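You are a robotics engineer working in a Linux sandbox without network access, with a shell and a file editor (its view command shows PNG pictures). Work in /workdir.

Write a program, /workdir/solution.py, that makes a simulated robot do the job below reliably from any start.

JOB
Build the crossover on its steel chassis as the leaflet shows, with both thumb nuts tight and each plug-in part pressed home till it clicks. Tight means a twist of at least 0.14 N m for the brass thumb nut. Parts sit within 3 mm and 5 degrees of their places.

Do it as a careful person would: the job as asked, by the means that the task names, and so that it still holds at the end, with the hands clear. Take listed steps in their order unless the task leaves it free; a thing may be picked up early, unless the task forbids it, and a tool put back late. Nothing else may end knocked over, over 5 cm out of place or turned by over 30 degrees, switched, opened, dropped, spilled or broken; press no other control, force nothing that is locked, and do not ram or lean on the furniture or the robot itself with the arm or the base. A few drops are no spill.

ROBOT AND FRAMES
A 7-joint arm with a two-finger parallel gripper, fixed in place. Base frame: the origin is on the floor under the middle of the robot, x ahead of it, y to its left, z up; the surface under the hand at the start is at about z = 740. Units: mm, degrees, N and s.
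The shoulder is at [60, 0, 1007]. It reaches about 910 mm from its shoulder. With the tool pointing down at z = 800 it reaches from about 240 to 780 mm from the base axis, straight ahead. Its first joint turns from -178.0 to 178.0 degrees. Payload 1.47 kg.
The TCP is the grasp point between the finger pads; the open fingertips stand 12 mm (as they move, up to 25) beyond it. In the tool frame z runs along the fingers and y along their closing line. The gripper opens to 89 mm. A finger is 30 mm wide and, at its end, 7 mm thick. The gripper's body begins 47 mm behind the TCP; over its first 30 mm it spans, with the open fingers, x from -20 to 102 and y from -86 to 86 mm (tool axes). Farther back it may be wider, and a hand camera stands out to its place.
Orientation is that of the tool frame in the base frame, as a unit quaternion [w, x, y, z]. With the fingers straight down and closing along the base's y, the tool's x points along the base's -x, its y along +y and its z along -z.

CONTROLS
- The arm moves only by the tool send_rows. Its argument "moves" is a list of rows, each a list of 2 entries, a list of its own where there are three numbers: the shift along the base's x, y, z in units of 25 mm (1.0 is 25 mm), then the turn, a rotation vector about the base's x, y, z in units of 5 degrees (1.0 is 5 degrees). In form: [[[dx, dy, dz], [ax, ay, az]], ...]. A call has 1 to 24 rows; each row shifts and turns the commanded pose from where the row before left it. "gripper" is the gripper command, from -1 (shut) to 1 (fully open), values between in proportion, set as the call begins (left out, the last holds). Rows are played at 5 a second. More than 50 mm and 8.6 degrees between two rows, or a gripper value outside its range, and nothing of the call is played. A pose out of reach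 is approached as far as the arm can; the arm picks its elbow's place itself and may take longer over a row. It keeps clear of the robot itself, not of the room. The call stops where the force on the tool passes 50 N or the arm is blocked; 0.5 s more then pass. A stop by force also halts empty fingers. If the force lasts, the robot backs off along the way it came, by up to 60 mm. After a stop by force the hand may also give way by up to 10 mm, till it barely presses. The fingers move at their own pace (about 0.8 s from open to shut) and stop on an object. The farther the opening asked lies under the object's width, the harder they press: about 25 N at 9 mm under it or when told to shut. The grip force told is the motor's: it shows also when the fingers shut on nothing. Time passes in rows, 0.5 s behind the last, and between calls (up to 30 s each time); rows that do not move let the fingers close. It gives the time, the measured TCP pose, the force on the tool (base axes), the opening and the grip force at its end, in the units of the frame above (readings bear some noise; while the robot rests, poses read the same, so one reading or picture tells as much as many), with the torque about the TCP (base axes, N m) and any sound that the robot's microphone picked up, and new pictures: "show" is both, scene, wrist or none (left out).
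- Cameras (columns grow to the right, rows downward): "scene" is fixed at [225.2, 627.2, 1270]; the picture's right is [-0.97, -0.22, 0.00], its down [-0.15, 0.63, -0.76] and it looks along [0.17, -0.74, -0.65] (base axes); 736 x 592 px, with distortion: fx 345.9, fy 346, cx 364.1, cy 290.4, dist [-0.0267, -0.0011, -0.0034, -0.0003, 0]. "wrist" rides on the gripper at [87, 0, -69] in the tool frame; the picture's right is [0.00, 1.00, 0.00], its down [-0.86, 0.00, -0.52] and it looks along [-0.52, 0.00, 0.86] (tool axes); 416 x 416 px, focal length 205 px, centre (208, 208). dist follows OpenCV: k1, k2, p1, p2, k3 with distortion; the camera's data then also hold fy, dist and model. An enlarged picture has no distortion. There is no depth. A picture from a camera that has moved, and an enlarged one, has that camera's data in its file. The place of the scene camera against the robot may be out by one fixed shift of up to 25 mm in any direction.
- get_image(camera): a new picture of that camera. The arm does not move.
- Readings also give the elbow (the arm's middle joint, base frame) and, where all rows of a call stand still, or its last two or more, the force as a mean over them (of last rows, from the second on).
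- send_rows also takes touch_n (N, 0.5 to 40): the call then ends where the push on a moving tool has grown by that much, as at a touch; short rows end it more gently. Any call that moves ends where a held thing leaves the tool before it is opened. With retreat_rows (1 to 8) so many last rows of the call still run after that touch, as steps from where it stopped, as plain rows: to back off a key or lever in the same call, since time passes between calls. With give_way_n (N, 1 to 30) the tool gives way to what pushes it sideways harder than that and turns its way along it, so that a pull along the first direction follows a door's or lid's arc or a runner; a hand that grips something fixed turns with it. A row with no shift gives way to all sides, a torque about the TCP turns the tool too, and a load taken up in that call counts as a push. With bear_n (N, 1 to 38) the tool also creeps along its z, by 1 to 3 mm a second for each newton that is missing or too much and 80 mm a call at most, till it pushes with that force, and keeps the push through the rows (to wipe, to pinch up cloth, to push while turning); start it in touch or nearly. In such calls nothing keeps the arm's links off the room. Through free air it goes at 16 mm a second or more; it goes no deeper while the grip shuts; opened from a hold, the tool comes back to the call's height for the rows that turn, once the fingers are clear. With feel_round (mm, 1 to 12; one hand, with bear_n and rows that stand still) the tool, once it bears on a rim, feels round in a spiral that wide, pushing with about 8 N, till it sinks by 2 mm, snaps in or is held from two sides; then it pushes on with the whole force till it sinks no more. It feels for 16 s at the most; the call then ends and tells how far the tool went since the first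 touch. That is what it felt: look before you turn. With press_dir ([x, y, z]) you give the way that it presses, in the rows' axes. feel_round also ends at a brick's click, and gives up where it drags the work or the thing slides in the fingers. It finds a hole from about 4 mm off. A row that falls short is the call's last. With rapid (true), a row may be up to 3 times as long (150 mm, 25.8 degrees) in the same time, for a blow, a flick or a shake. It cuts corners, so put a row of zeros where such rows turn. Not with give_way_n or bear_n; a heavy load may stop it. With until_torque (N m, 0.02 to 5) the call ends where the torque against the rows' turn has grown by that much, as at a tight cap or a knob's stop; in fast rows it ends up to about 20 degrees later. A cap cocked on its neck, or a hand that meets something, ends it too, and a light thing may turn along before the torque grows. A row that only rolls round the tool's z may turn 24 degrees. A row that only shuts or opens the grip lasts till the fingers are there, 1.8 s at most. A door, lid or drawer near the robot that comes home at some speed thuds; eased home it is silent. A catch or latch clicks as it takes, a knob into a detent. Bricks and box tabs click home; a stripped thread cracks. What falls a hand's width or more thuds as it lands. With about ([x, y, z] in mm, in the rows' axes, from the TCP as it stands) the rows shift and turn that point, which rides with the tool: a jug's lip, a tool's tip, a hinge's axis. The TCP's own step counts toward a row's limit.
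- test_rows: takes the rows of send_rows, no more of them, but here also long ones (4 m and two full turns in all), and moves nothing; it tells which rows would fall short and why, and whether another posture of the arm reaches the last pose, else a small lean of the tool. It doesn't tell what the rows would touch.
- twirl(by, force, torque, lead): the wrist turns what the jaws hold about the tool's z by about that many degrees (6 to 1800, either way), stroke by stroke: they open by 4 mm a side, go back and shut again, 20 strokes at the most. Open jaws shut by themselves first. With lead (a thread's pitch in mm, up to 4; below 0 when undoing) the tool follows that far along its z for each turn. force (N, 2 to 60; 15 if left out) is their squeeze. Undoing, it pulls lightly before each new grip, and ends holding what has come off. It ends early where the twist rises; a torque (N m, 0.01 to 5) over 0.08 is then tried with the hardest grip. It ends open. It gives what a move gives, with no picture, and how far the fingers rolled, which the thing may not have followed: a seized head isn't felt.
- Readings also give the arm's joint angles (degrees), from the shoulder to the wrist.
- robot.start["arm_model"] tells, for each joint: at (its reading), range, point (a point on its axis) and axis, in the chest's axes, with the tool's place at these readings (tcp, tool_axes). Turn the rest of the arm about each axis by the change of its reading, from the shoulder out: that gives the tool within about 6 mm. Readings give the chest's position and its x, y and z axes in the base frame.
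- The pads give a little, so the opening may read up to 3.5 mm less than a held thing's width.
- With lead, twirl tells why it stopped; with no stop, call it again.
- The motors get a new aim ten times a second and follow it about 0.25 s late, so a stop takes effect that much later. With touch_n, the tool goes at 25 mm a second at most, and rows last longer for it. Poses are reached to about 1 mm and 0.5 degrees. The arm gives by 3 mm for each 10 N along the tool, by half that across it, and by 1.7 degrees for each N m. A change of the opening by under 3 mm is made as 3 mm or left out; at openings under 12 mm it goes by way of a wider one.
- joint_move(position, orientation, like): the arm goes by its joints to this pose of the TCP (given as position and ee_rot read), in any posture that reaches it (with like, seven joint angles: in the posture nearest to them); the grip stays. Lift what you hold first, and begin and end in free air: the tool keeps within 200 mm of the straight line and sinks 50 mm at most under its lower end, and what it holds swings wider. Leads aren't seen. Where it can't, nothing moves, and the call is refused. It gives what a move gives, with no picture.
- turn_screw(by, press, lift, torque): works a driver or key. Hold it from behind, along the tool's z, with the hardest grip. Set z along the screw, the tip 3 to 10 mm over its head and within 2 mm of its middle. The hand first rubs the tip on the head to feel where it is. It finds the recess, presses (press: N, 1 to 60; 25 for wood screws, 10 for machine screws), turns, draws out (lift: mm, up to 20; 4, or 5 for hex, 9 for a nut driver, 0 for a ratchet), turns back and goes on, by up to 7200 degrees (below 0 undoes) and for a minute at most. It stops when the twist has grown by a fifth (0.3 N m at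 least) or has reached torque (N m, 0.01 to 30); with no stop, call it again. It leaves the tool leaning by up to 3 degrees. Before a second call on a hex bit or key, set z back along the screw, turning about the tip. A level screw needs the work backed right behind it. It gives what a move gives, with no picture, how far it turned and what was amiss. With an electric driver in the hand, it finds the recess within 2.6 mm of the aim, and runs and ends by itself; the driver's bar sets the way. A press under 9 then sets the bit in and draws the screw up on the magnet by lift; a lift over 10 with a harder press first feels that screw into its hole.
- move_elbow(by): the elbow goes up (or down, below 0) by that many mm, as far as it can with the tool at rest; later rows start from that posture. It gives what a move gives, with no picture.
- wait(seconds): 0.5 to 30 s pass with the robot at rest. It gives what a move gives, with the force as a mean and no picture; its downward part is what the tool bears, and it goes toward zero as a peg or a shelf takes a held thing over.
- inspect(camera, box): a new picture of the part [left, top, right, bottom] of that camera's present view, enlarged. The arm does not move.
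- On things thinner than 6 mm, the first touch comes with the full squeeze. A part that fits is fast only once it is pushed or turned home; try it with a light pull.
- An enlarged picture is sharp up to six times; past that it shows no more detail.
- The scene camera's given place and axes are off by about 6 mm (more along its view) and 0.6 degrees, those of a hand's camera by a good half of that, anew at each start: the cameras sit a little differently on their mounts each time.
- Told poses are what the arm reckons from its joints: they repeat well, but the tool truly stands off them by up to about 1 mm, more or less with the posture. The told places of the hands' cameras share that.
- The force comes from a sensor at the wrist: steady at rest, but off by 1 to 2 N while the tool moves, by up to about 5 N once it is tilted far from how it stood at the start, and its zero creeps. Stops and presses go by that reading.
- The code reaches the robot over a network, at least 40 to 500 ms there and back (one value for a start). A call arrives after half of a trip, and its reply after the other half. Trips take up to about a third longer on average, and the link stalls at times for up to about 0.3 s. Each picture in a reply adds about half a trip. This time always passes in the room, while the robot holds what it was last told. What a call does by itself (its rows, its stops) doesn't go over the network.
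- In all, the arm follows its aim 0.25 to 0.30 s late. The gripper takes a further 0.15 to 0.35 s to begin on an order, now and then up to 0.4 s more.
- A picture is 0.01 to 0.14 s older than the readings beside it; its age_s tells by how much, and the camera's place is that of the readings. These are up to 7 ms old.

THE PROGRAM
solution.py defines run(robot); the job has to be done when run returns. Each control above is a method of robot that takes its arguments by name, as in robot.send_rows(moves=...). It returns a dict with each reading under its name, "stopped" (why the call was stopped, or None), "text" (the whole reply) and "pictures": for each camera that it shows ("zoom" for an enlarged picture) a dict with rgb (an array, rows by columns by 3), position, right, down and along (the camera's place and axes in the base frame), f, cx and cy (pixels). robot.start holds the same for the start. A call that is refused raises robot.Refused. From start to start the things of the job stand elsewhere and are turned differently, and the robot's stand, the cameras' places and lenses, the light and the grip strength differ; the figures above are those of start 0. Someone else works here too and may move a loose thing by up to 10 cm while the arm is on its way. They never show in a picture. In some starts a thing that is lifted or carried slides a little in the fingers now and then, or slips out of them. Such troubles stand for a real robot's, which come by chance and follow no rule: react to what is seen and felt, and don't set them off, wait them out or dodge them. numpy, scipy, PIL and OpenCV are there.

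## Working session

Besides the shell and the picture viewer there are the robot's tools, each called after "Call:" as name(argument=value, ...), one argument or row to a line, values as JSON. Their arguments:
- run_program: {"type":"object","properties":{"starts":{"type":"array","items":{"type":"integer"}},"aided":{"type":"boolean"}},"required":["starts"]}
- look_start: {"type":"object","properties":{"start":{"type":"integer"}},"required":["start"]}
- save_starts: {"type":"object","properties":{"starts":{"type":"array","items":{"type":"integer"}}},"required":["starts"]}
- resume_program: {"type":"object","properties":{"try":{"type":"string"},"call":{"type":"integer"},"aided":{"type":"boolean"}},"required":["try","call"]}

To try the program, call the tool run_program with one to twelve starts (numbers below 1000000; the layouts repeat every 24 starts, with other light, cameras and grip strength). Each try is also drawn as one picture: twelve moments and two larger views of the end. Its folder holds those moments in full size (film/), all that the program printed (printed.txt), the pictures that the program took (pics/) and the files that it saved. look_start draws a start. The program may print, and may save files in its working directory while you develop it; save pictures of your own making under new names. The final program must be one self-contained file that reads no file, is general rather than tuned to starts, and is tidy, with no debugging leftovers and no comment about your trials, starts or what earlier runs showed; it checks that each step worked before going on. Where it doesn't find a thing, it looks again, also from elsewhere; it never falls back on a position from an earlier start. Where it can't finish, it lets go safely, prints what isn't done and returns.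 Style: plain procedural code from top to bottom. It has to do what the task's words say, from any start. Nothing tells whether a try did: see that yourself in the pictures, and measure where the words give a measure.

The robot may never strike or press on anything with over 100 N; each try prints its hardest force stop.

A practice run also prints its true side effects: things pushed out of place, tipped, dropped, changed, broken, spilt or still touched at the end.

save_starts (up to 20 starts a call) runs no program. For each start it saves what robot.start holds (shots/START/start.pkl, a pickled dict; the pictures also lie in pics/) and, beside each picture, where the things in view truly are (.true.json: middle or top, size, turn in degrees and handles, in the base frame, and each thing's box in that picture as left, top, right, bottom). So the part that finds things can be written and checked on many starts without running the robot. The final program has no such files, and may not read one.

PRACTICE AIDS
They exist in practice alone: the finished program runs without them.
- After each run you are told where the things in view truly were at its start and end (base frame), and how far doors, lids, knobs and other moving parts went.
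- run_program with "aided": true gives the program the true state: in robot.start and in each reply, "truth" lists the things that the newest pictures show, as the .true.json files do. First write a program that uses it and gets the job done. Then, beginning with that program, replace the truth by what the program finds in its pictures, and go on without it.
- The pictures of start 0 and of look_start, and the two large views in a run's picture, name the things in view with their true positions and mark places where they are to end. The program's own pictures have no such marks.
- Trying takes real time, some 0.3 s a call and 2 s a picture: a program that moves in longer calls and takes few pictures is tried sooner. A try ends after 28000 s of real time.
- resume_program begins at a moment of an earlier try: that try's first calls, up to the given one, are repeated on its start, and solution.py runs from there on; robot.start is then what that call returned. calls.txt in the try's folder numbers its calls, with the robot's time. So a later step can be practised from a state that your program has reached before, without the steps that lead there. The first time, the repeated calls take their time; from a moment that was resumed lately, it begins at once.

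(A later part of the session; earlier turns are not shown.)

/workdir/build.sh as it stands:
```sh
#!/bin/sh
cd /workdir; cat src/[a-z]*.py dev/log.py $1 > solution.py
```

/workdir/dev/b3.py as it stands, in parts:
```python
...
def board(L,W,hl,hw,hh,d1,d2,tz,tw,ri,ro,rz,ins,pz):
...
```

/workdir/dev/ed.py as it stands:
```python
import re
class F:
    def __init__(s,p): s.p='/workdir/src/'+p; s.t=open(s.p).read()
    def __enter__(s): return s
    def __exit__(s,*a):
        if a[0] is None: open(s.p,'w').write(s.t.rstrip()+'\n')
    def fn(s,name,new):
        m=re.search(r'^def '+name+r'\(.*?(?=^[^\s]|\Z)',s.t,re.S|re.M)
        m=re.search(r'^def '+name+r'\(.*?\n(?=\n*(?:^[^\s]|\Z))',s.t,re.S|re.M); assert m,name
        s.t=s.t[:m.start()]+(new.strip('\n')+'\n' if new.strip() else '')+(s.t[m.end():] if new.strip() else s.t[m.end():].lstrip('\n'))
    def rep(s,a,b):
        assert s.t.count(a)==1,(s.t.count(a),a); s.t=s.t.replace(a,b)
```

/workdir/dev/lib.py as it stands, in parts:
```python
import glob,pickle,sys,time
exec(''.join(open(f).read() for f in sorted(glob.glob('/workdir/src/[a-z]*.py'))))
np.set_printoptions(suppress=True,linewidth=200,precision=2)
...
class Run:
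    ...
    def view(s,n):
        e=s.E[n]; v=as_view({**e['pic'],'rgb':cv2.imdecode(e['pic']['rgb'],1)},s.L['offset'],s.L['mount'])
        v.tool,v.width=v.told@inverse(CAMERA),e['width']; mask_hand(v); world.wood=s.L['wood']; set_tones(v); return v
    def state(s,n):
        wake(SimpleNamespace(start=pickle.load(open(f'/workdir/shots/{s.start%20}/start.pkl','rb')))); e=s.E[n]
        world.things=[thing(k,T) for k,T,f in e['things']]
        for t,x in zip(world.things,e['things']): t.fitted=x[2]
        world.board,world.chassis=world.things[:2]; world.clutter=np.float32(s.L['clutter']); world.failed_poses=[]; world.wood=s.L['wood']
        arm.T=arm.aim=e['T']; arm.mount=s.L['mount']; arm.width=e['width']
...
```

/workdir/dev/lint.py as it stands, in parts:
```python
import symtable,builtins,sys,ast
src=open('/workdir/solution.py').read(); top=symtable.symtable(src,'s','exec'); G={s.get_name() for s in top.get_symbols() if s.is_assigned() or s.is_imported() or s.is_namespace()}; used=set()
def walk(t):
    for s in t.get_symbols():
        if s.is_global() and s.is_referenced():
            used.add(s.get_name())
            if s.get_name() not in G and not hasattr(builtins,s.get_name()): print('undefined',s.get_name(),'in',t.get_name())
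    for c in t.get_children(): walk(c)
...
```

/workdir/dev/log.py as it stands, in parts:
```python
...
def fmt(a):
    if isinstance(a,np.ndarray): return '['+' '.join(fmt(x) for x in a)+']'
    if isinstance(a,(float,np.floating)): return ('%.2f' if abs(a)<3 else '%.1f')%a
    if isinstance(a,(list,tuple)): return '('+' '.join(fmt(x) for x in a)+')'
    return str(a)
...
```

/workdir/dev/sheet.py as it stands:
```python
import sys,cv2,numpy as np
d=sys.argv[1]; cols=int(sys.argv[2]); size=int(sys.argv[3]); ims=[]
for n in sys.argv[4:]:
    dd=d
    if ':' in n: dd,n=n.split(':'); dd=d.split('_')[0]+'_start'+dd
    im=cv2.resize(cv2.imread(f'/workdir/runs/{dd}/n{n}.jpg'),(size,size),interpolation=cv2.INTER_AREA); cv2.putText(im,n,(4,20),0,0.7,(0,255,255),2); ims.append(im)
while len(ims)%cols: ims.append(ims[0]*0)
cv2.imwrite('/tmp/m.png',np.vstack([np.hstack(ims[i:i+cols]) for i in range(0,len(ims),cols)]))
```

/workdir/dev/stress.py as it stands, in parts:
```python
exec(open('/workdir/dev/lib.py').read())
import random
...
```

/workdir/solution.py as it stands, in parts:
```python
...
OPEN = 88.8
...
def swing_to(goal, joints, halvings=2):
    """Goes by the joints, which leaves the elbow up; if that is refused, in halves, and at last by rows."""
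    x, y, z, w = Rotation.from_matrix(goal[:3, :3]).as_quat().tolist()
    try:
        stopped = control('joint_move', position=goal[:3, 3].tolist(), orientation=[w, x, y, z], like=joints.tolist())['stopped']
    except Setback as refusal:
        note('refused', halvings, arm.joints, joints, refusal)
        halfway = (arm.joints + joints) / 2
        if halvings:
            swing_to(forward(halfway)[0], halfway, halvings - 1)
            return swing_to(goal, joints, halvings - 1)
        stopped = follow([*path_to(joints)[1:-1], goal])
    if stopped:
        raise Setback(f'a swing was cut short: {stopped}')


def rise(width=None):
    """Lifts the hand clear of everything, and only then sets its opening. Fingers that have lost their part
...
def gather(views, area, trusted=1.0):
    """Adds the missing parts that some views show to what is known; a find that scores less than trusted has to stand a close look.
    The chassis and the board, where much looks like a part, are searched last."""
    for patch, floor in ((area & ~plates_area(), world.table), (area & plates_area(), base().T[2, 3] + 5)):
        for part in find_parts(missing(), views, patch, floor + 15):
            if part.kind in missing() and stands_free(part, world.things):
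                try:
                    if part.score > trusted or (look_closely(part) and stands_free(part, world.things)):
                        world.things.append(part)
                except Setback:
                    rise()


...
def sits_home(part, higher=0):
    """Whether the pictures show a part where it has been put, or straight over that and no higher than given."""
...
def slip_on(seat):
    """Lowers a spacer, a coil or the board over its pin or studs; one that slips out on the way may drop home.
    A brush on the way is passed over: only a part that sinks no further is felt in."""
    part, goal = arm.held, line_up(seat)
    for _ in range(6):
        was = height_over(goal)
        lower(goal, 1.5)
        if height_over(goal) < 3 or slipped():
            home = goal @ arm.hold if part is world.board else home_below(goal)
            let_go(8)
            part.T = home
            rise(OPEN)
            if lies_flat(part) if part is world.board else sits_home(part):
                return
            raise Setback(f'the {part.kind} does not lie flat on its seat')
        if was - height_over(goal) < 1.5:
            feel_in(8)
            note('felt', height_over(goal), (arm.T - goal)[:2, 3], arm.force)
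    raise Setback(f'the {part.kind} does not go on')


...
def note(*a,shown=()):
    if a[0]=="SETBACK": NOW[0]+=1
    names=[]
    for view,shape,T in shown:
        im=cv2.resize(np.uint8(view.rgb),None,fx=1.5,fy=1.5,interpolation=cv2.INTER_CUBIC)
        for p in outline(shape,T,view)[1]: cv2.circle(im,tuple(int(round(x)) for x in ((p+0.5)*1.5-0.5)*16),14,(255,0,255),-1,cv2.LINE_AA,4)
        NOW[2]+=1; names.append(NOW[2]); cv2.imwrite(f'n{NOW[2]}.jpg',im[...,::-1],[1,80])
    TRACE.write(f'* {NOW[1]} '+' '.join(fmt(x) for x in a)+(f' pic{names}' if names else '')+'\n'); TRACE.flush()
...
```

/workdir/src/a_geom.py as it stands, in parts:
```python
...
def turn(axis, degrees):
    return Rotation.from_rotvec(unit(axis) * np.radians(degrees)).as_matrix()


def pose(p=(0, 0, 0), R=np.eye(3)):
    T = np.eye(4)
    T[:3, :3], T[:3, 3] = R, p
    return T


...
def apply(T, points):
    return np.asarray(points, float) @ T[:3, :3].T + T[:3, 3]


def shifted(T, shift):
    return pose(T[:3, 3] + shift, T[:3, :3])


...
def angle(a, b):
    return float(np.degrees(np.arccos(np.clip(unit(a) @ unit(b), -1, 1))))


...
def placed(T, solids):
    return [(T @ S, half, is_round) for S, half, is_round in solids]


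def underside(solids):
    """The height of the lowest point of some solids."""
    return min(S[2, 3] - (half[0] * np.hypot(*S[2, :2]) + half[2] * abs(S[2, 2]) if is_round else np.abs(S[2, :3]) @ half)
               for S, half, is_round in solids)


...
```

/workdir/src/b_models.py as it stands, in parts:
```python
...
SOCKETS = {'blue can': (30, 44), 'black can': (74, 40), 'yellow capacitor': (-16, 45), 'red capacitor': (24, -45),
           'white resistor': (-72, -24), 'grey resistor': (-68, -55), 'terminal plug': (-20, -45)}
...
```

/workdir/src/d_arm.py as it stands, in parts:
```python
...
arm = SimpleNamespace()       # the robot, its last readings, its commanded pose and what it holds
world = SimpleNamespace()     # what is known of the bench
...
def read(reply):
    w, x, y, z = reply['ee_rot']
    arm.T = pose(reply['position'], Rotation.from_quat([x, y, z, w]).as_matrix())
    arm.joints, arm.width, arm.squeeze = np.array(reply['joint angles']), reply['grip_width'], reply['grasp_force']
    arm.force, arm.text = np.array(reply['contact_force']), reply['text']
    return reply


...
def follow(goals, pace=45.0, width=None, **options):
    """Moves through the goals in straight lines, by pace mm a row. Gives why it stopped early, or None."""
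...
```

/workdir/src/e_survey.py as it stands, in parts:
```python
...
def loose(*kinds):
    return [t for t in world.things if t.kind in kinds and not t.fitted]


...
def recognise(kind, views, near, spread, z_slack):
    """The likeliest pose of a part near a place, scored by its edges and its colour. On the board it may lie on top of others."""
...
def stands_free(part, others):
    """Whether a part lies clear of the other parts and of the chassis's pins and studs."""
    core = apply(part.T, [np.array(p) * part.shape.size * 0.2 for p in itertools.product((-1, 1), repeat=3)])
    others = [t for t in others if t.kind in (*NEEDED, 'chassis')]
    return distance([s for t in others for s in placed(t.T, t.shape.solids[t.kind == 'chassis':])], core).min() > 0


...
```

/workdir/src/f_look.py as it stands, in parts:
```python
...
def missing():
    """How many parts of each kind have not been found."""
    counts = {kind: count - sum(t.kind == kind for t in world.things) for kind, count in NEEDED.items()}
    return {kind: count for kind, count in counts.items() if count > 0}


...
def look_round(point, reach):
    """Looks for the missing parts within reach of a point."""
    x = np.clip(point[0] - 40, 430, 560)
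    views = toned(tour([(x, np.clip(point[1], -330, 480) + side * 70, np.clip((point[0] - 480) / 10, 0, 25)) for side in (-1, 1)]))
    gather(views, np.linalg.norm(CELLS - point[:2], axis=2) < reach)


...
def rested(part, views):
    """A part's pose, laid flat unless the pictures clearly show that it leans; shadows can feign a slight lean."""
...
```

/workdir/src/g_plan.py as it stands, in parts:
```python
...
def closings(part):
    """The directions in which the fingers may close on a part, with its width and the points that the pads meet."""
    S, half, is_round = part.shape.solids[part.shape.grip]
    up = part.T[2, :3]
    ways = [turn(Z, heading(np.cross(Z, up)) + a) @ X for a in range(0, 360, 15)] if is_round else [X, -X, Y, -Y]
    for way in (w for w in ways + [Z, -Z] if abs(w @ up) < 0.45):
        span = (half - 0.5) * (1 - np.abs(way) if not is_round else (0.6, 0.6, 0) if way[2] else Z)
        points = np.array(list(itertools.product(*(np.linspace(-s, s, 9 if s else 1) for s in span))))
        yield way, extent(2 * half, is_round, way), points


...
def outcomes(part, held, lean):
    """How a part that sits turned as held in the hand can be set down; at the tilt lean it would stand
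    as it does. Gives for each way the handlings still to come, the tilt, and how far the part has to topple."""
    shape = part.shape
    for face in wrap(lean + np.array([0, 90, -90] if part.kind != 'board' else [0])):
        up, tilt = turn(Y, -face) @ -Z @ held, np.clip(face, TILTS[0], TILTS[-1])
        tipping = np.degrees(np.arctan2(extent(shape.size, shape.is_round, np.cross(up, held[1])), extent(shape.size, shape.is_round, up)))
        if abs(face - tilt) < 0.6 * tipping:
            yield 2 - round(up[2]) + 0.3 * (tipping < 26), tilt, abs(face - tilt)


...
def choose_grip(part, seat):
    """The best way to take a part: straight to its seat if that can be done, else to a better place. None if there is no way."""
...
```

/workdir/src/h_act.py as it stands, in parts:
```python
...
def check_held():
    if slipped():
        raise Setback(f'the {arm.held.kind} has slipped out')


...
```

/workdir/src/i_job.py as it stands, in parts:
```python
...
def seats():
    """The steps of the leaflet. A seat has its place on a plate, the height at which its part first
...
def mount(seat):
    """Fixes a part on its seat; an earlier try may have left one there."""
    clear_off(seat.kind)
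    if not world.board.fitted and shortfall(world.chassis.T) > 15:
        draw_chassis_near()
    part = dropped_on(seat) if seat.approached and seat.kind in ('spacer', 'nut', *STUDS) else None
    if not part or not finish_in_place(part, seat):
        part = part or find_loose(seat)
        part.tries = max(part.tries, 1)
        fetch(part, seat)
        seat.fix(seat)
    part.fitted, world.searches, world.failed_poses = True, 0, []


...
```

```bash
cd /workdir && cat src/e_survey.py
```

```text
# ---------------------------------------------------------------- finding the things on the bench

NEEDED = {'large coil': 1, 'small coil': 1, **dict.fromkeys(SOCKETS, 1), 'nut': 2, 'spacer': 4}
MATS = ('parts mat', 'board rest')
FAINT, CLEAR = 0.27, 0.45      # the scores below which a find is not believed, and above which it is beyond doubt


def thing(kind, T, score=1.0, support=1.0):
    return SimpleNamespace(kind=kind, shape=MODELS[kind], T=T, score=score, support=support, fitted=False, sure=False, lead=0.0, tries=0)


def forget(part):
    world.things = [t for t in world.things if t is not part]


def lose(part):
    """Strikes a part off what is known, and notes where to look for it."""
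    forget(part)
    world.lost.append(part.T[:3, 3])


def loose(*kinds):
    return [t for t in world.things if t.kind in kinds and not t.fitted]


def solids_but(*left_out):
    return [solid for t in world.things if not any(t is other for other in left_out) for solid in placed(t.T, t.shape.solids)]


def cell_points(height):
    return np.dstack([CELLS, np.full(CELLS.shape[:2], height)])


def from_above(view, height):
    """A view's colours laid out on the map, and where it has any."""
    pixels = project(view, cell_points(height))
    seen = in_picture(view, pixels, 1) & (sample(view.masked, pixels) == 0)
    return sample(view.tones, pixels), seen


def set_tones(view):
    """Takes the colour cast and the exposure out of a view, by the wood in it. A channel that
    is at its limit may truly be brighter: it is raised as far as makes the colour white."""
    red, green = world.wood + WHITE[0][:2]
    white = np.exp(np.float32([red + green, green, 0]))
    restored = ((view.rgb + 4) / white).max(-1, keepdims=True) * white - 4
    tones = tone(np.where(view.rgb > 244, restored, view.rgb)) - np.float32([*world.wood, 0])
    wood = np.abs(tones[..., :2]).max(-1) < 0.05
    tones[..., 2] -= np.percentile(tones[wood, 2] if wood.mean() > 0.08 else tones[..., 2], 88) - 0.1
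    view.tones = tones


def wood_colour(views):
    """The commonest warm colour."""
    tones = np.concatenate([tone(view.rgb[::3, ::3]).reshape(-1, 3) for view in views])
    counts = np.float32(np.histogram2d(tones[:, 0], tones[:, 1], 60, [(0.05, 0.65), (0.15, 0.75)])[0])
    peak = np.unravel_index(cv2.GaussianBlur(counts, (0, 0), 1.5).argmax(), counts.shape)
    return np.array(peak) * 0.01 + (0.055, 0.155)


def colour_map(layers, kind):
    total = sum(likeness(tones, kind) * seen for tones, seen in layers)
    return np.float32(total / np.maximum(sum(seen.astype(int) for _, seen in layers), 1))


def peaks(image, apart, count):
    """The highest places of a map, which may be a coarser one."""
    image, found, step = image.copy(), [], len(CELLS) // len(image)
    for _ in range(count):
        i, j = np.unravel_index(image.argmax(), image.shape)
        found.append((float(image[i, j]), CELLS[i * step, j * step]))
        cv2.circle(image, (int(j), int(i)), int(apart / CELL / step), -9.0, -1)
    return found


def oblong(length, width, yaw, cell):
    grid = np.stack(np.meshgrid(*[np.arange(-200, 201, cell)] * 2, indexing='ij'), -1) @ turn(Z, yaw)[:2, :2]
    return np.float32((np.abs(grid) < (length / 2, width / 2)).all(-1))


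def footprints(things, margin):
    covered = np.zeros(CELLS.shape[:2], np.uint8)
    for t in things:
        corners = apply(t.T, np.array(list(itertools.product((-1, 1), repeat=3))) * (t.shape.size / 2 + margin))
        cv2.fillConvexPoly(covered, cv2.convexHull(np.int32(np.rint((corners[:, 1::-1] - CORNER[::-1]) / CELL))), 1)
    return covered > 0


def find_plate(kind, views, layers, known):
    """Finds one of the large flat things as an oblong of its colour, then by its edges; the known things hide it."""
    shape, others, guesses = MODELS[kind], [solid for t in known for solid in placed(t.T, t.shape.solids)], []
    height = world.table + (20 if kind == 'board' else shape.size[2])
    colour = (colour_map(layers, kind) * ~footprints(known, 0))[::2, ::2]
    for yaw in range(0, 180, 4):
        inner = oblong(*shape.size[:2], yaw, 2 * CELL)
        border = oblong(*shape.size[:2] + 20, yaw, 2 * CELL) - inner
        match = cv2.filter2D(colour, -1, inner / inner.sum() - 0.6 * border / border.sum(), borderType=cv2.BORDER_CONSTANT)
        guesses += [(score, place, yaw) for score, place in peaks(match, 100, 2)]
    guesses.sort(key=lambda guess: -guess[0])
    leans, slack = [np.eye(3)], (9, 9, 0.3, 0.02, 0.02, 5)
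    if kind == 'board':
        leans, slack = leans + [turn(axis, by) for axis in (X, Y) for by in (-7, 7)], (9, 9, 9, 5, 5, 5)
    tried, best = [], thing(kind, None, 0.0)
    for score, place, yaw in guesses:
        if len(tried) == 4 or score * 0.6 < best.score:
            break
        if all(np.linalg.norm(place - p) > 25 or abs(wrap(2 * (yaw - y))) > 12 for p, y in tried):
            tried.append((place, yaw))
            near = views_of(views, np.r_[place, height], 4, -20)
            for flip, lean in itertools.product((0, 180), leans):
                T = pose((*place, height), lean @ turn(Z, yaw + flip))
                T, support = fit(shape, T, near, (12, 9, 6, 4, 3, 2, 1.5, 1.2, 1.2), slack, others)
                if support * score > best.score:
                    best = thing(kind, T, support * score)
    if best.T is None:
        raise Setback(f'the {kind} is not to be seen')
    return best


def by_sockets(views, T):
    """The board's pose, however it leans, by the coloured floors of four of its sockets; T is a rough guess."""
    marks = []
    for view, kind in itertools.product(views, ('blue can', 'yellow capacitor', 'red capacitor', 'terminal plug')):
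        blur = 5 * view.f / np.linalg.norm((view.T - T)[:3, 3])
        spot, ground = (cv2.GaussianBlur(likeness(view.tones, k), (0, 0), b) for k, b in ((kind, blur), ('board', 4 * blur)))
        marks.append((view, np.r_[SOCKETS[kind], 0], cv2.minMaxLoc(spot * np.minimum(ground, 0.1))[3]))

    def misses(step):
        return np.concatenate([project(view, apply(nudged(T, step), point)) - pixel for view, point, pixel in marks])

    starts = [np.array([0, 0, 0, 0, 0, by]) for by in (0, np.pi)]
    fits = [least_squares(misses, start, loss='cauchy', f_scale=6, x_scale=(50, 50, 50, 1, 1, 1)) for start in starts]
    return nudged(T, min(fits, key=lambda found: found.cost).x)


def views_of(views, point, most, border):
    shown = [view for view in views if in_picture(view, project(view, point), border)]
    return sorted(shown, key=lambda view: np.linalg.norm(view.T[:3, 3] - point))[:most]


def room_round(taken):
    """Maps how far each place lies from what is taken; inside it, below 0."""
    outside, inside = (cv2.distanceTransform(np.uint8(mask), cv2.DIST_L2, 3) for mask in (~taken, taken))
    return (outside - inside) * CELL


def map_clutter(layers):
    """Maps how far each place lies inside (above 0) or outside whatever is neither bench nor part of the job."""
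    wood = np.max([likeness(tones, 'wood') * seen for tones, seen in layers], 0) > 0.3
    wood = cv2.morphologyEx(np.uint8(wood), cv2.MORPH_OPEN, np.ones((7, 7), np.uint8))
    _, patch, stats, _ = cv2.connectedComponentsWithStats(wood | footprints([t for t in world.things if t.kind not in NEEDED], 10))
    bench = np.uint8(patch == 1 + stats[1:, cv2.CC_STAT_AREA].argmax())
    world.clutter = -room_round(cv2.morphologyEx(1 - bench, cv2.MORPH_OPEN, np.ones((37, 37), np.uint8)) > 0)


def floors_near(point):
    """The heights at which something near a point may lie."""
    floors, covered = [world.table], world.table
    for t in world.things:
        if t.kind not in NEEDED:
            local = apply(inverse(t.T), point) * (1, 1, 0)
            within, height = (t.shape.size / 2 - np.abs(local))[:2].min(), apply(t.T, local)[2]
            floors += [height] * bool(within > -15)
            covered = max(covered, height * (within > 12))
    return sorted({round(height) for height in floors if height >= covered})


def colour_match(kind, T, views):
    shape = MODELS[kind]
    points = apply(T, [np.array(p) * shape.size * 0.26 for p in itertools.product((-1, 0, 1), repeat=3)])
    shares = [likeness(sample(view.tones, project(view, points))[:, 0], kind).mean() for view in views]
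    return float(np.max(shares) + np.mean(shares)) / 2


def sunk(part):
    """How deep a part would lie inside the bench or the large things, where it seems to be."""
    points = apply(part.T, part.shape.edges[:, 0])
    plates = [solid for t in world.things if t.kind not in NEEDED for solid in placed(t.T, t.shape.solids[:1])]
    return -min(distance(plates, points).min(), points[:, 2].min() - world.table)


def recognise(kind, views, near, spread, z_slack):
    """The likeliest pose of a part near a place, scored by its edges and its colour. On the board it may lie on top of others."""
    floors = floors_near(near)
    if world.board.fitted and perched(pose(near)):
        floors, z_slack = floors + [floors[-1] + SOCKET * n for n in range(1, 7)], 1.5
    fits = [f for i in range(0, len(floors), 2) for f in search(MODELS[kind], views, near, spread, floors[i:i + 2], z_slack)]
    parts = [thing(kind, T, support * colour_match(kind, T, views) ** 0.5, support) for T, support in fits]
    return max(parts, key=lambda part: part.score - 0.1 * max(sunk(part) - 2, 0))


def blobs(kind, layers, allowed, count):
    """Where there are patches of a part's colour and size."""
    blur, strength = np.sort(MODELS[kind].size)[1:].mean() / 3.2 / CELL, []
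    for tones, seen in layers:
        colour = likeness(tones, kind) * seen
        strength.append((cv2.GaussianBlur(colour, (0, 0), blur) - cv2.GaussianBlur(colour, (0, 0), 2.2 * blur)) * seen)
    return peaks(np.max(strength, 0) * allowed, 20, count)


def stands_free(part, others):
    """Whether a part lies clear of the other parts and of the chassis's pins and studs."""
    core = apply(part.T, [np.array(p) * part.shape.size * 0.2 for p in itertools.product((-1, 1), repeat=3)])
    others = [t for t in others if t.kind in (*NEEDED, 'chassis')]
    return distance([s for t in others for s in placed(t.T, t.shape.solids[t.kind == 'chassis':])], core).min() > 0


def perched(T):
    """Whether a pose lies over the chassis or the board."""
    places = [(apply(inverse(plate.T), T[:3, 3]), plate.shape.size) for plate in (world.chassis, world.board)]
    return any(local[2] > 2 and (np.abs(local) < size / 2 + 6)[:2].all() for local, size in places)


def find_parts(wanted, views, area, height):
    """What may be loose parts within an area of the map and near a height, the likeliest first; wanted tells how many of each kind.
    The known parts are left out of the search, but for the fitted coils, on whose tops something may lie."""
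    layers, found, eased = [from_above(view, height) for view in views], [], min(world.searches, 3)
    area = area & (world.clutter < -8) & (radius(cell_points(0)) < 860)
    blocking = [t for t in world.things if t.kind in NEEDED and not (t.fitted and t.kind in STUDS)]
    for kind, count in wanted.items():
        known = blocking + [t for t in found if t.score > CLEAR]
        for strength, place in blobs(kind, layers, area & ~footprints(known, 3), count + 9 + 5 * eased):
            same = [t for t in found if t.kind == kind]
            if strength < 0.04 or sum(t.score > CLEAR for t in same) == count:
                break
            point = np.r_[place, height]
            part = recognise(kind, views_of(views, point, 2, 12) or views_of(views, point, 1, -5), point, 10.5, 0.25)
            part.score *= min(1, strength / 0.25)
            if part.score > 0.15 - 0.03 * eased and stands_free(part, world.things + same):
                found.append(part)
    return sorted(found, key=lambda t: -t.score)
```

```bash
cd /workdir && cat > /tmp/e.py <<'E'
import sys; sys.path.insert(0,'/workdir/dev')
from ed import F
with F('g_plan.py') as f:
    f.rep("""    as it does. Gives for each way the handlings still to come, the tilt, and how far the part has to topple.\"\"\"""",
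          """    as it does. Gives for each way the handlings still to come, the tilt, and how far the part has to topple.
    Leaving it upside down is a last resort, for a part that has to be fetched nearer first.\"\"\"""")
    f.rep("[0, 90, -90] if part.kind", "[0, 90, -90, 180] if part.kind")
    f.rep("yield 2 - round(up[2]) + 0.3", "yield (1, 2, 6)[1 - round(up[2])] + 0.3")
with F('i_job.py') as f:
    f.rep("""    \"\"\"Fixes a part on its seat; an earlier try may have left one there.\"\"\"
""","""    \"\"\"Fixes a part on its seat; an earlier try may have left one on it or in the way.\"\"\"
    if seat.approached and world.board.fitted and missing():
        world.searches += 1
        look_round(apply(seat.plate.T, seat.place), 70)
""")
E
python3 /tmp/e.py; cat > /tmp/t2.py <<'E'
exec(open('/workdir/dev/lib.py').read())
R=Run('025_start137'); R.state(544)
p=[t for t in loose('nut')][0]
seat=[x for x in seats() if x.kind=='nut'][1]
def show(pl): print(pl and (round(pl.cost,1),pl.direct,pl.width,round(pl.bite,1),pl.opening,round(angle(pl.T[:3,2],-Z)),pl.lean))
t=time.time(); show(choose_grip(p,seat)); print(time.time()-t)
T0=p.T.copy()
for r in (500,700,760,800,830,850):
  for R_ in (np.eye(3),turn(X,180),turn(X,90),turn(Y,90),turn(Z,45)@turn(Y,90),turn(Y,-90)):
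    q=arm.points[0]*(1,1,0)+turn(Z,-9)@np.array([r,0,0.]); T=pose(q,turn(Z,-9)@R_); 
    p.T=shifted(T,Z*(740-underside(placed(T,p.shape.solids)))); world.things=world.things[:2]+[p]
    print(r,p.T[:3,2],end=' '); show(choose_grip(p,seat))
R=Run('025_start150'); print([n for n in R.E if 420<n<440])
R.state(432); v2=[R.view(n) for n in (430,432)]
s=recognise('nut',v2,np.array([630,275,797.]),13.5,1.0); print(s.score,s.support,s.T[:3,3],s.T[:3,2],stands_free(s,[t for t in world.things if t.fitted]))
s.T=rested(s,v2); world.things.append(s)
seat=[x for x in seats() if x.kind=='nut'][0]; print(apply(seat.plate.T,seat.place))
show(choose_grip(s,seat))
E
OMP_NUM_THREADS=1 python3 /tmp/t2.py; python3 dev/sheet.py 025_start150 4 400 102 103 104 105
```

```text
(np.float64(76.2), False, np.float64(21.6), np.float64(4.9), np.float64(31.6), 30, np.float64(30.000000000000085))
0.34764552116394043
500 [0. 0. 1.] (np.float64(1.4), True, np.float64(21.6), np.float64(8.5), np.float64(31.6), 0, 0)
500 [-0. -0. -1.] (np.float64(39.4), False, np.float64(21.6), np.float64(3.3), np.float64(31.6), 17, np.float64(62.0))
500 [-0.16 -0.99  0.  ] (np.float64(18.4), False, np.float64(21.6), np.float64(4.7), np.float64(31.6), 9, np.float64(62.0))
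500 [ 0.99 -0.16  0.  ] (np.float64(17.5), False, np.float64(21.6), np.float64(4.7), np.float64(31.6), 9, np.float64(62.0))
500 [0.81 0.59 0.  ] (np.float64(17.9), False, np.float64(21.6), np.float64(4.7), np.float64(31.6), 9, np.float64(62.0))
500 [-0.99  0.16  0.  ] (np.float64(21.5), False, np.float64(21.6), np.float64(3.3), np.float64(31.6), 30, np.float64(-33.0))
700 [0. 0. 1.] (np.float64(1.4), True, np.float64(21.6), np.float64(8.5), np.float64(31.6), 0, 0)
700 [-0. -0. -1.] (np.float64(40.3), False, np.float64(21.6), np.float64(3.3), np.float64(31.6), 17, np.float64(62.0))
700 [-0.16 -0.99  0.  ] (np.float64(18.4), False, np.float64(21.6), np.float64(4.7), np.float64(31.6), 9, np.float64(62.0))
700 [ 0.99 -0.16  0.  ] (np.float64(25.9), False, np.float64(21.6), np.float64(6.6), np.float64(31.6), 10, np.float64(10.0))
700 [0.81 0.59 0.  ] (np.float64(20.4), False, np.float64(21.6), np.float64(3.0), np.float64(27.6), 15, np.float64(62.0))
700 [-0.99  0.16  0.  ] (np.float64(21.5), False, np.float64(21.6), np.float64(3.3), np.float64(31.6), 30, np.float64(-33.0))
760 [0. 0. 1.] (np.float64(14.7), False, np.float64(21.6), np.float64(7.2), np.float64(31.6), 20, np.float64(20.0))
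760 [-0. -0. -1.] (np.float64(40.7), False, np.float64(21.6), np.float64(3.3), np.float64(31.6), 17, np.float64(62.0))
760 [-0.16 -0.99  0.  ] (np.float64(20.9), False, np.float64(21.6), np.float64(3.0), np.float64(27.6), 15, np.float64(62.0))
760 [ 0.99 -0.16  0.  ] (np.float64(26.4), False, np.float64(21.6), np.float64(6.0), np.float64(31.6), 20, np.float64(20.0))
760 [0.81 0.59 0.  ] (np.float64(26.9), False, np.float64(21.6), np.float64(6.0), np.float64(31.6), 20, np.float64(20.0))
760 [-0.99  0.16  0.  ] (np.float64(21.5), False, np.float64(21.6), np.float64(3.3), np.float64(31.6), 30, np.float64(-33.0))
800 [0. 0. 1.] (np.float64(15.3), False, np.float64(21.6), np.float64(5.2), np.float64(31.6), 30, np.float64(30.0))
800 [-0. -0. -1.] (np.float64(76.2), False, np.float64(21.6), np.float64(4.9), np.float64(31.6), 30, np.float64(30.0))
800 [-0.16 -0.99  0.  ] (np.float64(27.6), False, np.float64(10.0), np.float64(10.1), np.float64(20.0), 30, np.float64(30.0))
800 [ 0.99 -0.16  0.  ] (np.float64(26.8), False, np.float64(21.6), np.float64(5.2), np.float64(31.6), 30, np.float64(30.0))
800 [0.81 0.59 0.  ] (np.float64(27.7), False, np.float64(21.6), np.float64(5.4), np.float64(31.6), 45, np.float64(45.0))
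800 [-0.99  0.16  0.  ] (np.float64(21.5), False, np.float64(21.6), np.float64(3.3), np.float64(31.6), 30, np.float64(-33.0))
830 [0. 0. 1.] (np.float64(15.4), False, np.float64(21.6), np.float64(6.2), np.float64(31.6), 45, np.float64(45.0))
830 [-0. -0. -1.] (np.float64(77.8), False, np.float64(21.6), np.float64(4.2), np.float64(31.6), 45, np.float64(45.0))
830 [-0.16 -0.99  0.  ] (np.float64(28.0), False, np.float64(10.0), np.float64(10.3), np.float64(20.0), 45, np.float64(45.0))
830 [ 0.99 -0.16  0.  ] (np.float64(27.2), False, np.float64(21.6), np.float64(5.4), np.float64(31.6), 45, np.float64(45.0))
830 [0.81 0.59 0.  ] (np.float64(36.7), False, np.float64(10.0), np.float64(6.4), np.float64(25.2), 46, np.float64(45.0))
830 [-0.99  0.16  0.  ] (np.float64(21.5), False, np.float64(21.6), np.float64(3.3), np.float64(31.6), 30, np.float64(-33.0))
850 [0. 0. 1.] (np.float64(15.4), False, np.float64(21.6), np.float64(6.2), np.float64(31.6), 45, np.float64(45.0))
850 [-0. -0. -1.] (np.float64(77.8), False, np.float64(21.6), np.float64(4.2), np.float64(31.6), 45, np.float64(45.0))
850 [-0.16 -0.99  0.  ] (np.float64(28.0), False, np.float64(10.0), np.float64(10.3), np.float64(20.0), 45, np.float64(45.0))
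850 [ 0.99 -0.16  0.  ] (np.float64(27.2), False, np.float64(21.6), np.float64(5.4), np.float64(31.6), 45, np.float64(45.0))
850 [0.81 0.59 0.  ] (np.float64(42.4), False, np.float64(10.0), np.float64(6.0), np.float64(23.6), 64, np.float64(62.0))
850 [-0.99  0.16  0.  ] (np.float64(25.9), False, np.float64(21.6), np.float64(3.2), np.float64(31.6), 45, np.float64(-33.0))
[426, 428, 430, 432, 434, 436, 438]
0.36986346866994857 0.40788887105499333 [631.   275.73 798.99] [-0.26 -0.19  0.95] True
[642.16 281.64 797.07]
(np.float64(14.0), False, np.float64(21.6), np.float64(8.4), np.float64(31.6), 10, np.float64(-8.856099949349186))
```

View /tmp/m.png

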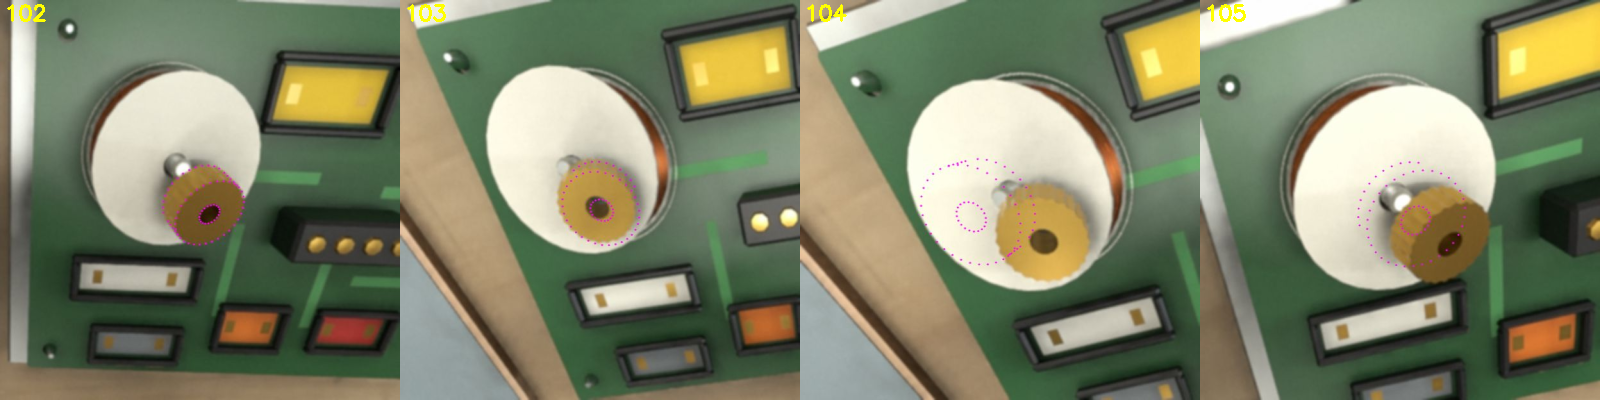

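```bash
cd /workdir && cat dev/inject5.py; cat > dev/final.py <<'E'
import glob,re
text=''.join(open(f).read() for f in sorted(glob.glob('/workdir/src/[a-z]*.py')))
lines=[l for l in text.split('\n') if not l.strip().startswith('note(')]
text='\n'.join(lines)
def rep(a,b):
    global text
    assert text.count(a)==1,(a,text.count(a)); text=text.replace(a,b)
rep("            rise(OPEN)\n            sits_home(part)\n","            rise(OPEN)\n")
rep("    except Setback as refusal:\n        halfway","    except Setback:\n        halfway")
assert 'note(' not in text
open('/workdir/solution.py','w').write(text)
E
python3 dev/final.py && python3 dev/lint.py; python3 -c "import ast;ast.parse(open('solution.py').read())"; wc solution.py; cp solution.py /workdir/dev/final_v1.py; cat dev/lint.py | head -30
```

```text
import random
rnd=random.SystemRandom(); WHEN=rnd.choice([1,2,0,0]); COUNT=[0]
_lu=line_up
def line_up(seat):
    goal=_lu(seat)
    if seat.kind=='nut':
        COUNT[0]+=1
        if COUNT[0]==WHEN:
            s=turn(Z,rnd.uniform(0,360))@X*rnd.uniform(4,11); note('INJECT topple',s); print('practice topple',fmt(s))
            follow([shifted(arm.aim,s)]); follow([arm.aim],width=arm.gripped+12); follow([shifted(arm.aim,25*Z)]); follow([arm.aim],width=0); check_held()
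    return goal
unused globals {'run'} lines 1979 longest 142
 1979 12975 94663 solution.py
import symtable,builtins,sys,ast
src=open('/workdir/solution.py').read(); top=symtable.symtable(src,'s','exec'); G={s.get_name() for s in top.get_symbols() if s.is_assigned() or s.is_imported() or s.is_namespace()}; used=set()
def walk(t):
    for s in t.get_symbols():
        if s.is_global() and s.is_referenced():
            used.add(s.get_name())
            if s.get_name() not in G and not hasattr(builtins,s.get_name()): print('undefined',s.get_name(),'in',t.get_name())
    for c in t.get_children(): walk(c)
walk(top); print('unused globals',G-used, 'lines',src.count('\n'),'longest',max(map(len,src.split('\n'))))
```

```bash
cd /workdir && cat dev/inject3.py; cat > /tmp/u.py <<'E'
import ast
t=ast.parse(open('/workdir/solution.py').read())
for f in [n for n in t.body if isinstance(n,ast.FunctionDef)]:
    st={n.id for n in ast.walk(f) if isinstance(n,ast.Name) and isinstance(n.ctx,ast.Store)}|{a.arg for n in ast.walk(f) if isinstance(n,ast.arguments) for a in n.args}
    ld={n.id for n in ast.walk(f) if isinstance(n,ast.Name) and isinstance(n.ctx,ast.Load)}
    if st-ld-{'_'}: print(f.name,st-ld-{'_'})
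E
python3 /tmp/u.py; sed -n 1,40p solution.py; grep -n '#' solution.py | cut -c1-170
```

```text
import random
rnd=random.SystemRandom(); DONE={}; SEAT=[None]
_lu=line_up; _mh=measure_hold
def fake_slip(where):
    note('INJECT',where,arm.held.kind,(arm.T@arm.hold)[:3,3]); print('practice slip',where,arm.held.kind)
    follow([arm.aim],width=arm.gripped+6); follow([arm.aim],width=0)
def line_up(seat):
    key=(seat.kind,tuple(seat.place)); SEAT[0]=None
    if key not in DONE:
        DONE[key]=1; SEAT[0]=rnd.choice(['high','high','low',None,None] if seat.kind in('nut','spacer',*STUDS) else ['high','low',None,None,None,None,None,None])
    goal=_lu(seat)
    if SEAT[0]=='low': fake_slip('low')
    return goal
def measure_hold(views):
    _mh(views)
    if SEAT[0]=='high':
        fake_slip('high'); check_held()
closings {'S'}
"""Builds the loudspeaker crossover on its chassis, in the order of the leaflet."""
import functools
import itertools
from types import SimpleNamespace

import cv2
import numpy as np
from scipy.optimize import least_squares
from scipy.spatial.transform import Rotation

# ---------------------------------------------------------------- geometry
# Poses are 4 x 4 matrices; lengths are mm, angles degrees.

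X, Y, Z = np.eye(3)


def unit(v):
    v = np.asarray(v, float)
    return v / np.maximum(np.linalg.norm(v, axis=-1, keepdims=True), 1e-9)


def turn(axis, degrees):
    return Rotation.from_rotvec(unit(axis) * np.radians(degrees)).as_matrix()


def pose(p=(0, 0, 0), R=np.eye(3)):
    T = np.eye(4)
    T[:3, :3], T[:3, 3] = R, p
    return T


def inverse(T):
    return pose(-T[:3, :3].T @ T[:3, 3], T[:3, :3].T)


def apply(T, points):
    return np.asarray(points, float) @ T[:3, :3].T + T[:3, 3]


def shifted(T, shift):
11:# ---------------------------------------------------------------- geometry
12:# Poses are 4 x 4 matrices; lengths are mm, angles degrees.
117:# ---------------------------------------------------------------- what the things look like
118:# An edge is a row of sample points: place, direction, and the normals of the two faces that meet.
168:STUDS = {'large coil': (-70, 25, 48), 'small coil': (75, -22, 43)}     # place and height over the plate
172:MAT, PLATE, PIN, SPACER, BOARD, SOCKET = 8, 11, 22, 12, 4, 5      # heights
173:HANDLE = (44, 16, 20)      # the block in the middle of the board
174:PITCH, THREAD, TIGHT = 1.0, 6.1, 0.2      # a nut's lead, how far it runs down, and its torque in N m
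254:# Colours against that of the bench's wood, as logarithms: red over green, green over blue, and
255:# brightness; then how far each may stray.
265:# ---------------------------------------------------------------- fitting models to pictures
440:# ---------------------------------------------------------------- the arm and the hand
446:arm = SimpleNamespace()       # the robot, its last readings, its commanded pose and what it holds
447:world = SimpleNamespace()     # what is known of the bench
449:CELL, CORNER = 2.0, np.array([180.0, -640.0])      # maps of the bench, x along their rows
453:DOWN = np.diag([1.0, -1.0, -1.0])     # fingers down, camera on the far side
454:MARGINS = np.array([8, 8, 8, 8, 75, 8, 16])      # kept from the joints' limits
729:# ---------------------------------------------------------------- finding the things on the bench
733:FAINT, CLEAR = 0.27, 0.45      # the scores below which a find is not believed, and above which it is beyond doubt
961:# ---------------------------------------------------------------- looking
964:            + [(460, y, 5) for y in range(540, -361, -180)])      # x, y and tilt of the hand
1247:# ---------------------------------------------------------------- choosing grips and places
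1249:TILTS = (-33, -25, -17, -9, 0, 10, 20, 30, 45, 62)      # of the hand; above 0 the camera goes up
1440:# ---------------------------------------------------------------- handling
1442:WIDE = (48, 0, 368, 320)      # the part of the wrist camera's picture that shows the work round the fingers
1786:# ---------------------------------------------------------------- the job
```

```bash
cd /workdir && sed -i 's/    S, half, is_round = part.shape.solids\[part.shape.grip\]/    _, half, is_round = part.shape.solids[part.shape.grip]/' src/g_plan.py && cat > dev/inject6.py <<'E'
import random
rnd=random.SystemRandom(); WHEN=rnd.choice([1,2]); COUNT=[0]; DONE={}; SEAT=[None]
_lu=line_up; _mh=measure_hold
def fake_slip(where):
    note('INJECT',where,arm.held.kind,(arm.T@arm.hold)[:3,3]); print('practice slip',where,arm.held.kind)
    follow([arm.aim],width=arm.gripped+6); follow([arm.aim],width=0)
def line_up(seat):
    key=(seat.kind,tuple(seat.place)); SEAT[0]=None
    if key not in DONE and seat.kind in SOCKETS:
        DONE[key]=1; SEAT[0]=rnd.choice(['high','low']+[None]*10)
    goal=_lu(seat)
    if SEAT[0]=='low': fake_slip('low')
    if seat.kind=='nut':
        COUNT[0]+=1
        if COUNT[0]==WHEN:
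            s=turn(Z,rnd.uniform(0,360))@X*rnd.uniform(6,11); note('INJECT topple',s); print('practice topple',fmt(s))
            follow([shifted(arm.aim,s)]); follow([arm.aim],width=arm.gripped+12); follow([shifted(arm.aim,25*Z)]); follow([arm.aim],width=0); check_held()
    return goal
def measure_hold(views):
    _mh(views)
    if SEAT[0]=='high':
        fake_slip('high'); check_held()
E
./build.sh dev/inject6.py && python3 dev/lint.py
```

```text
unused globals set() lines 2060 longest 284
```

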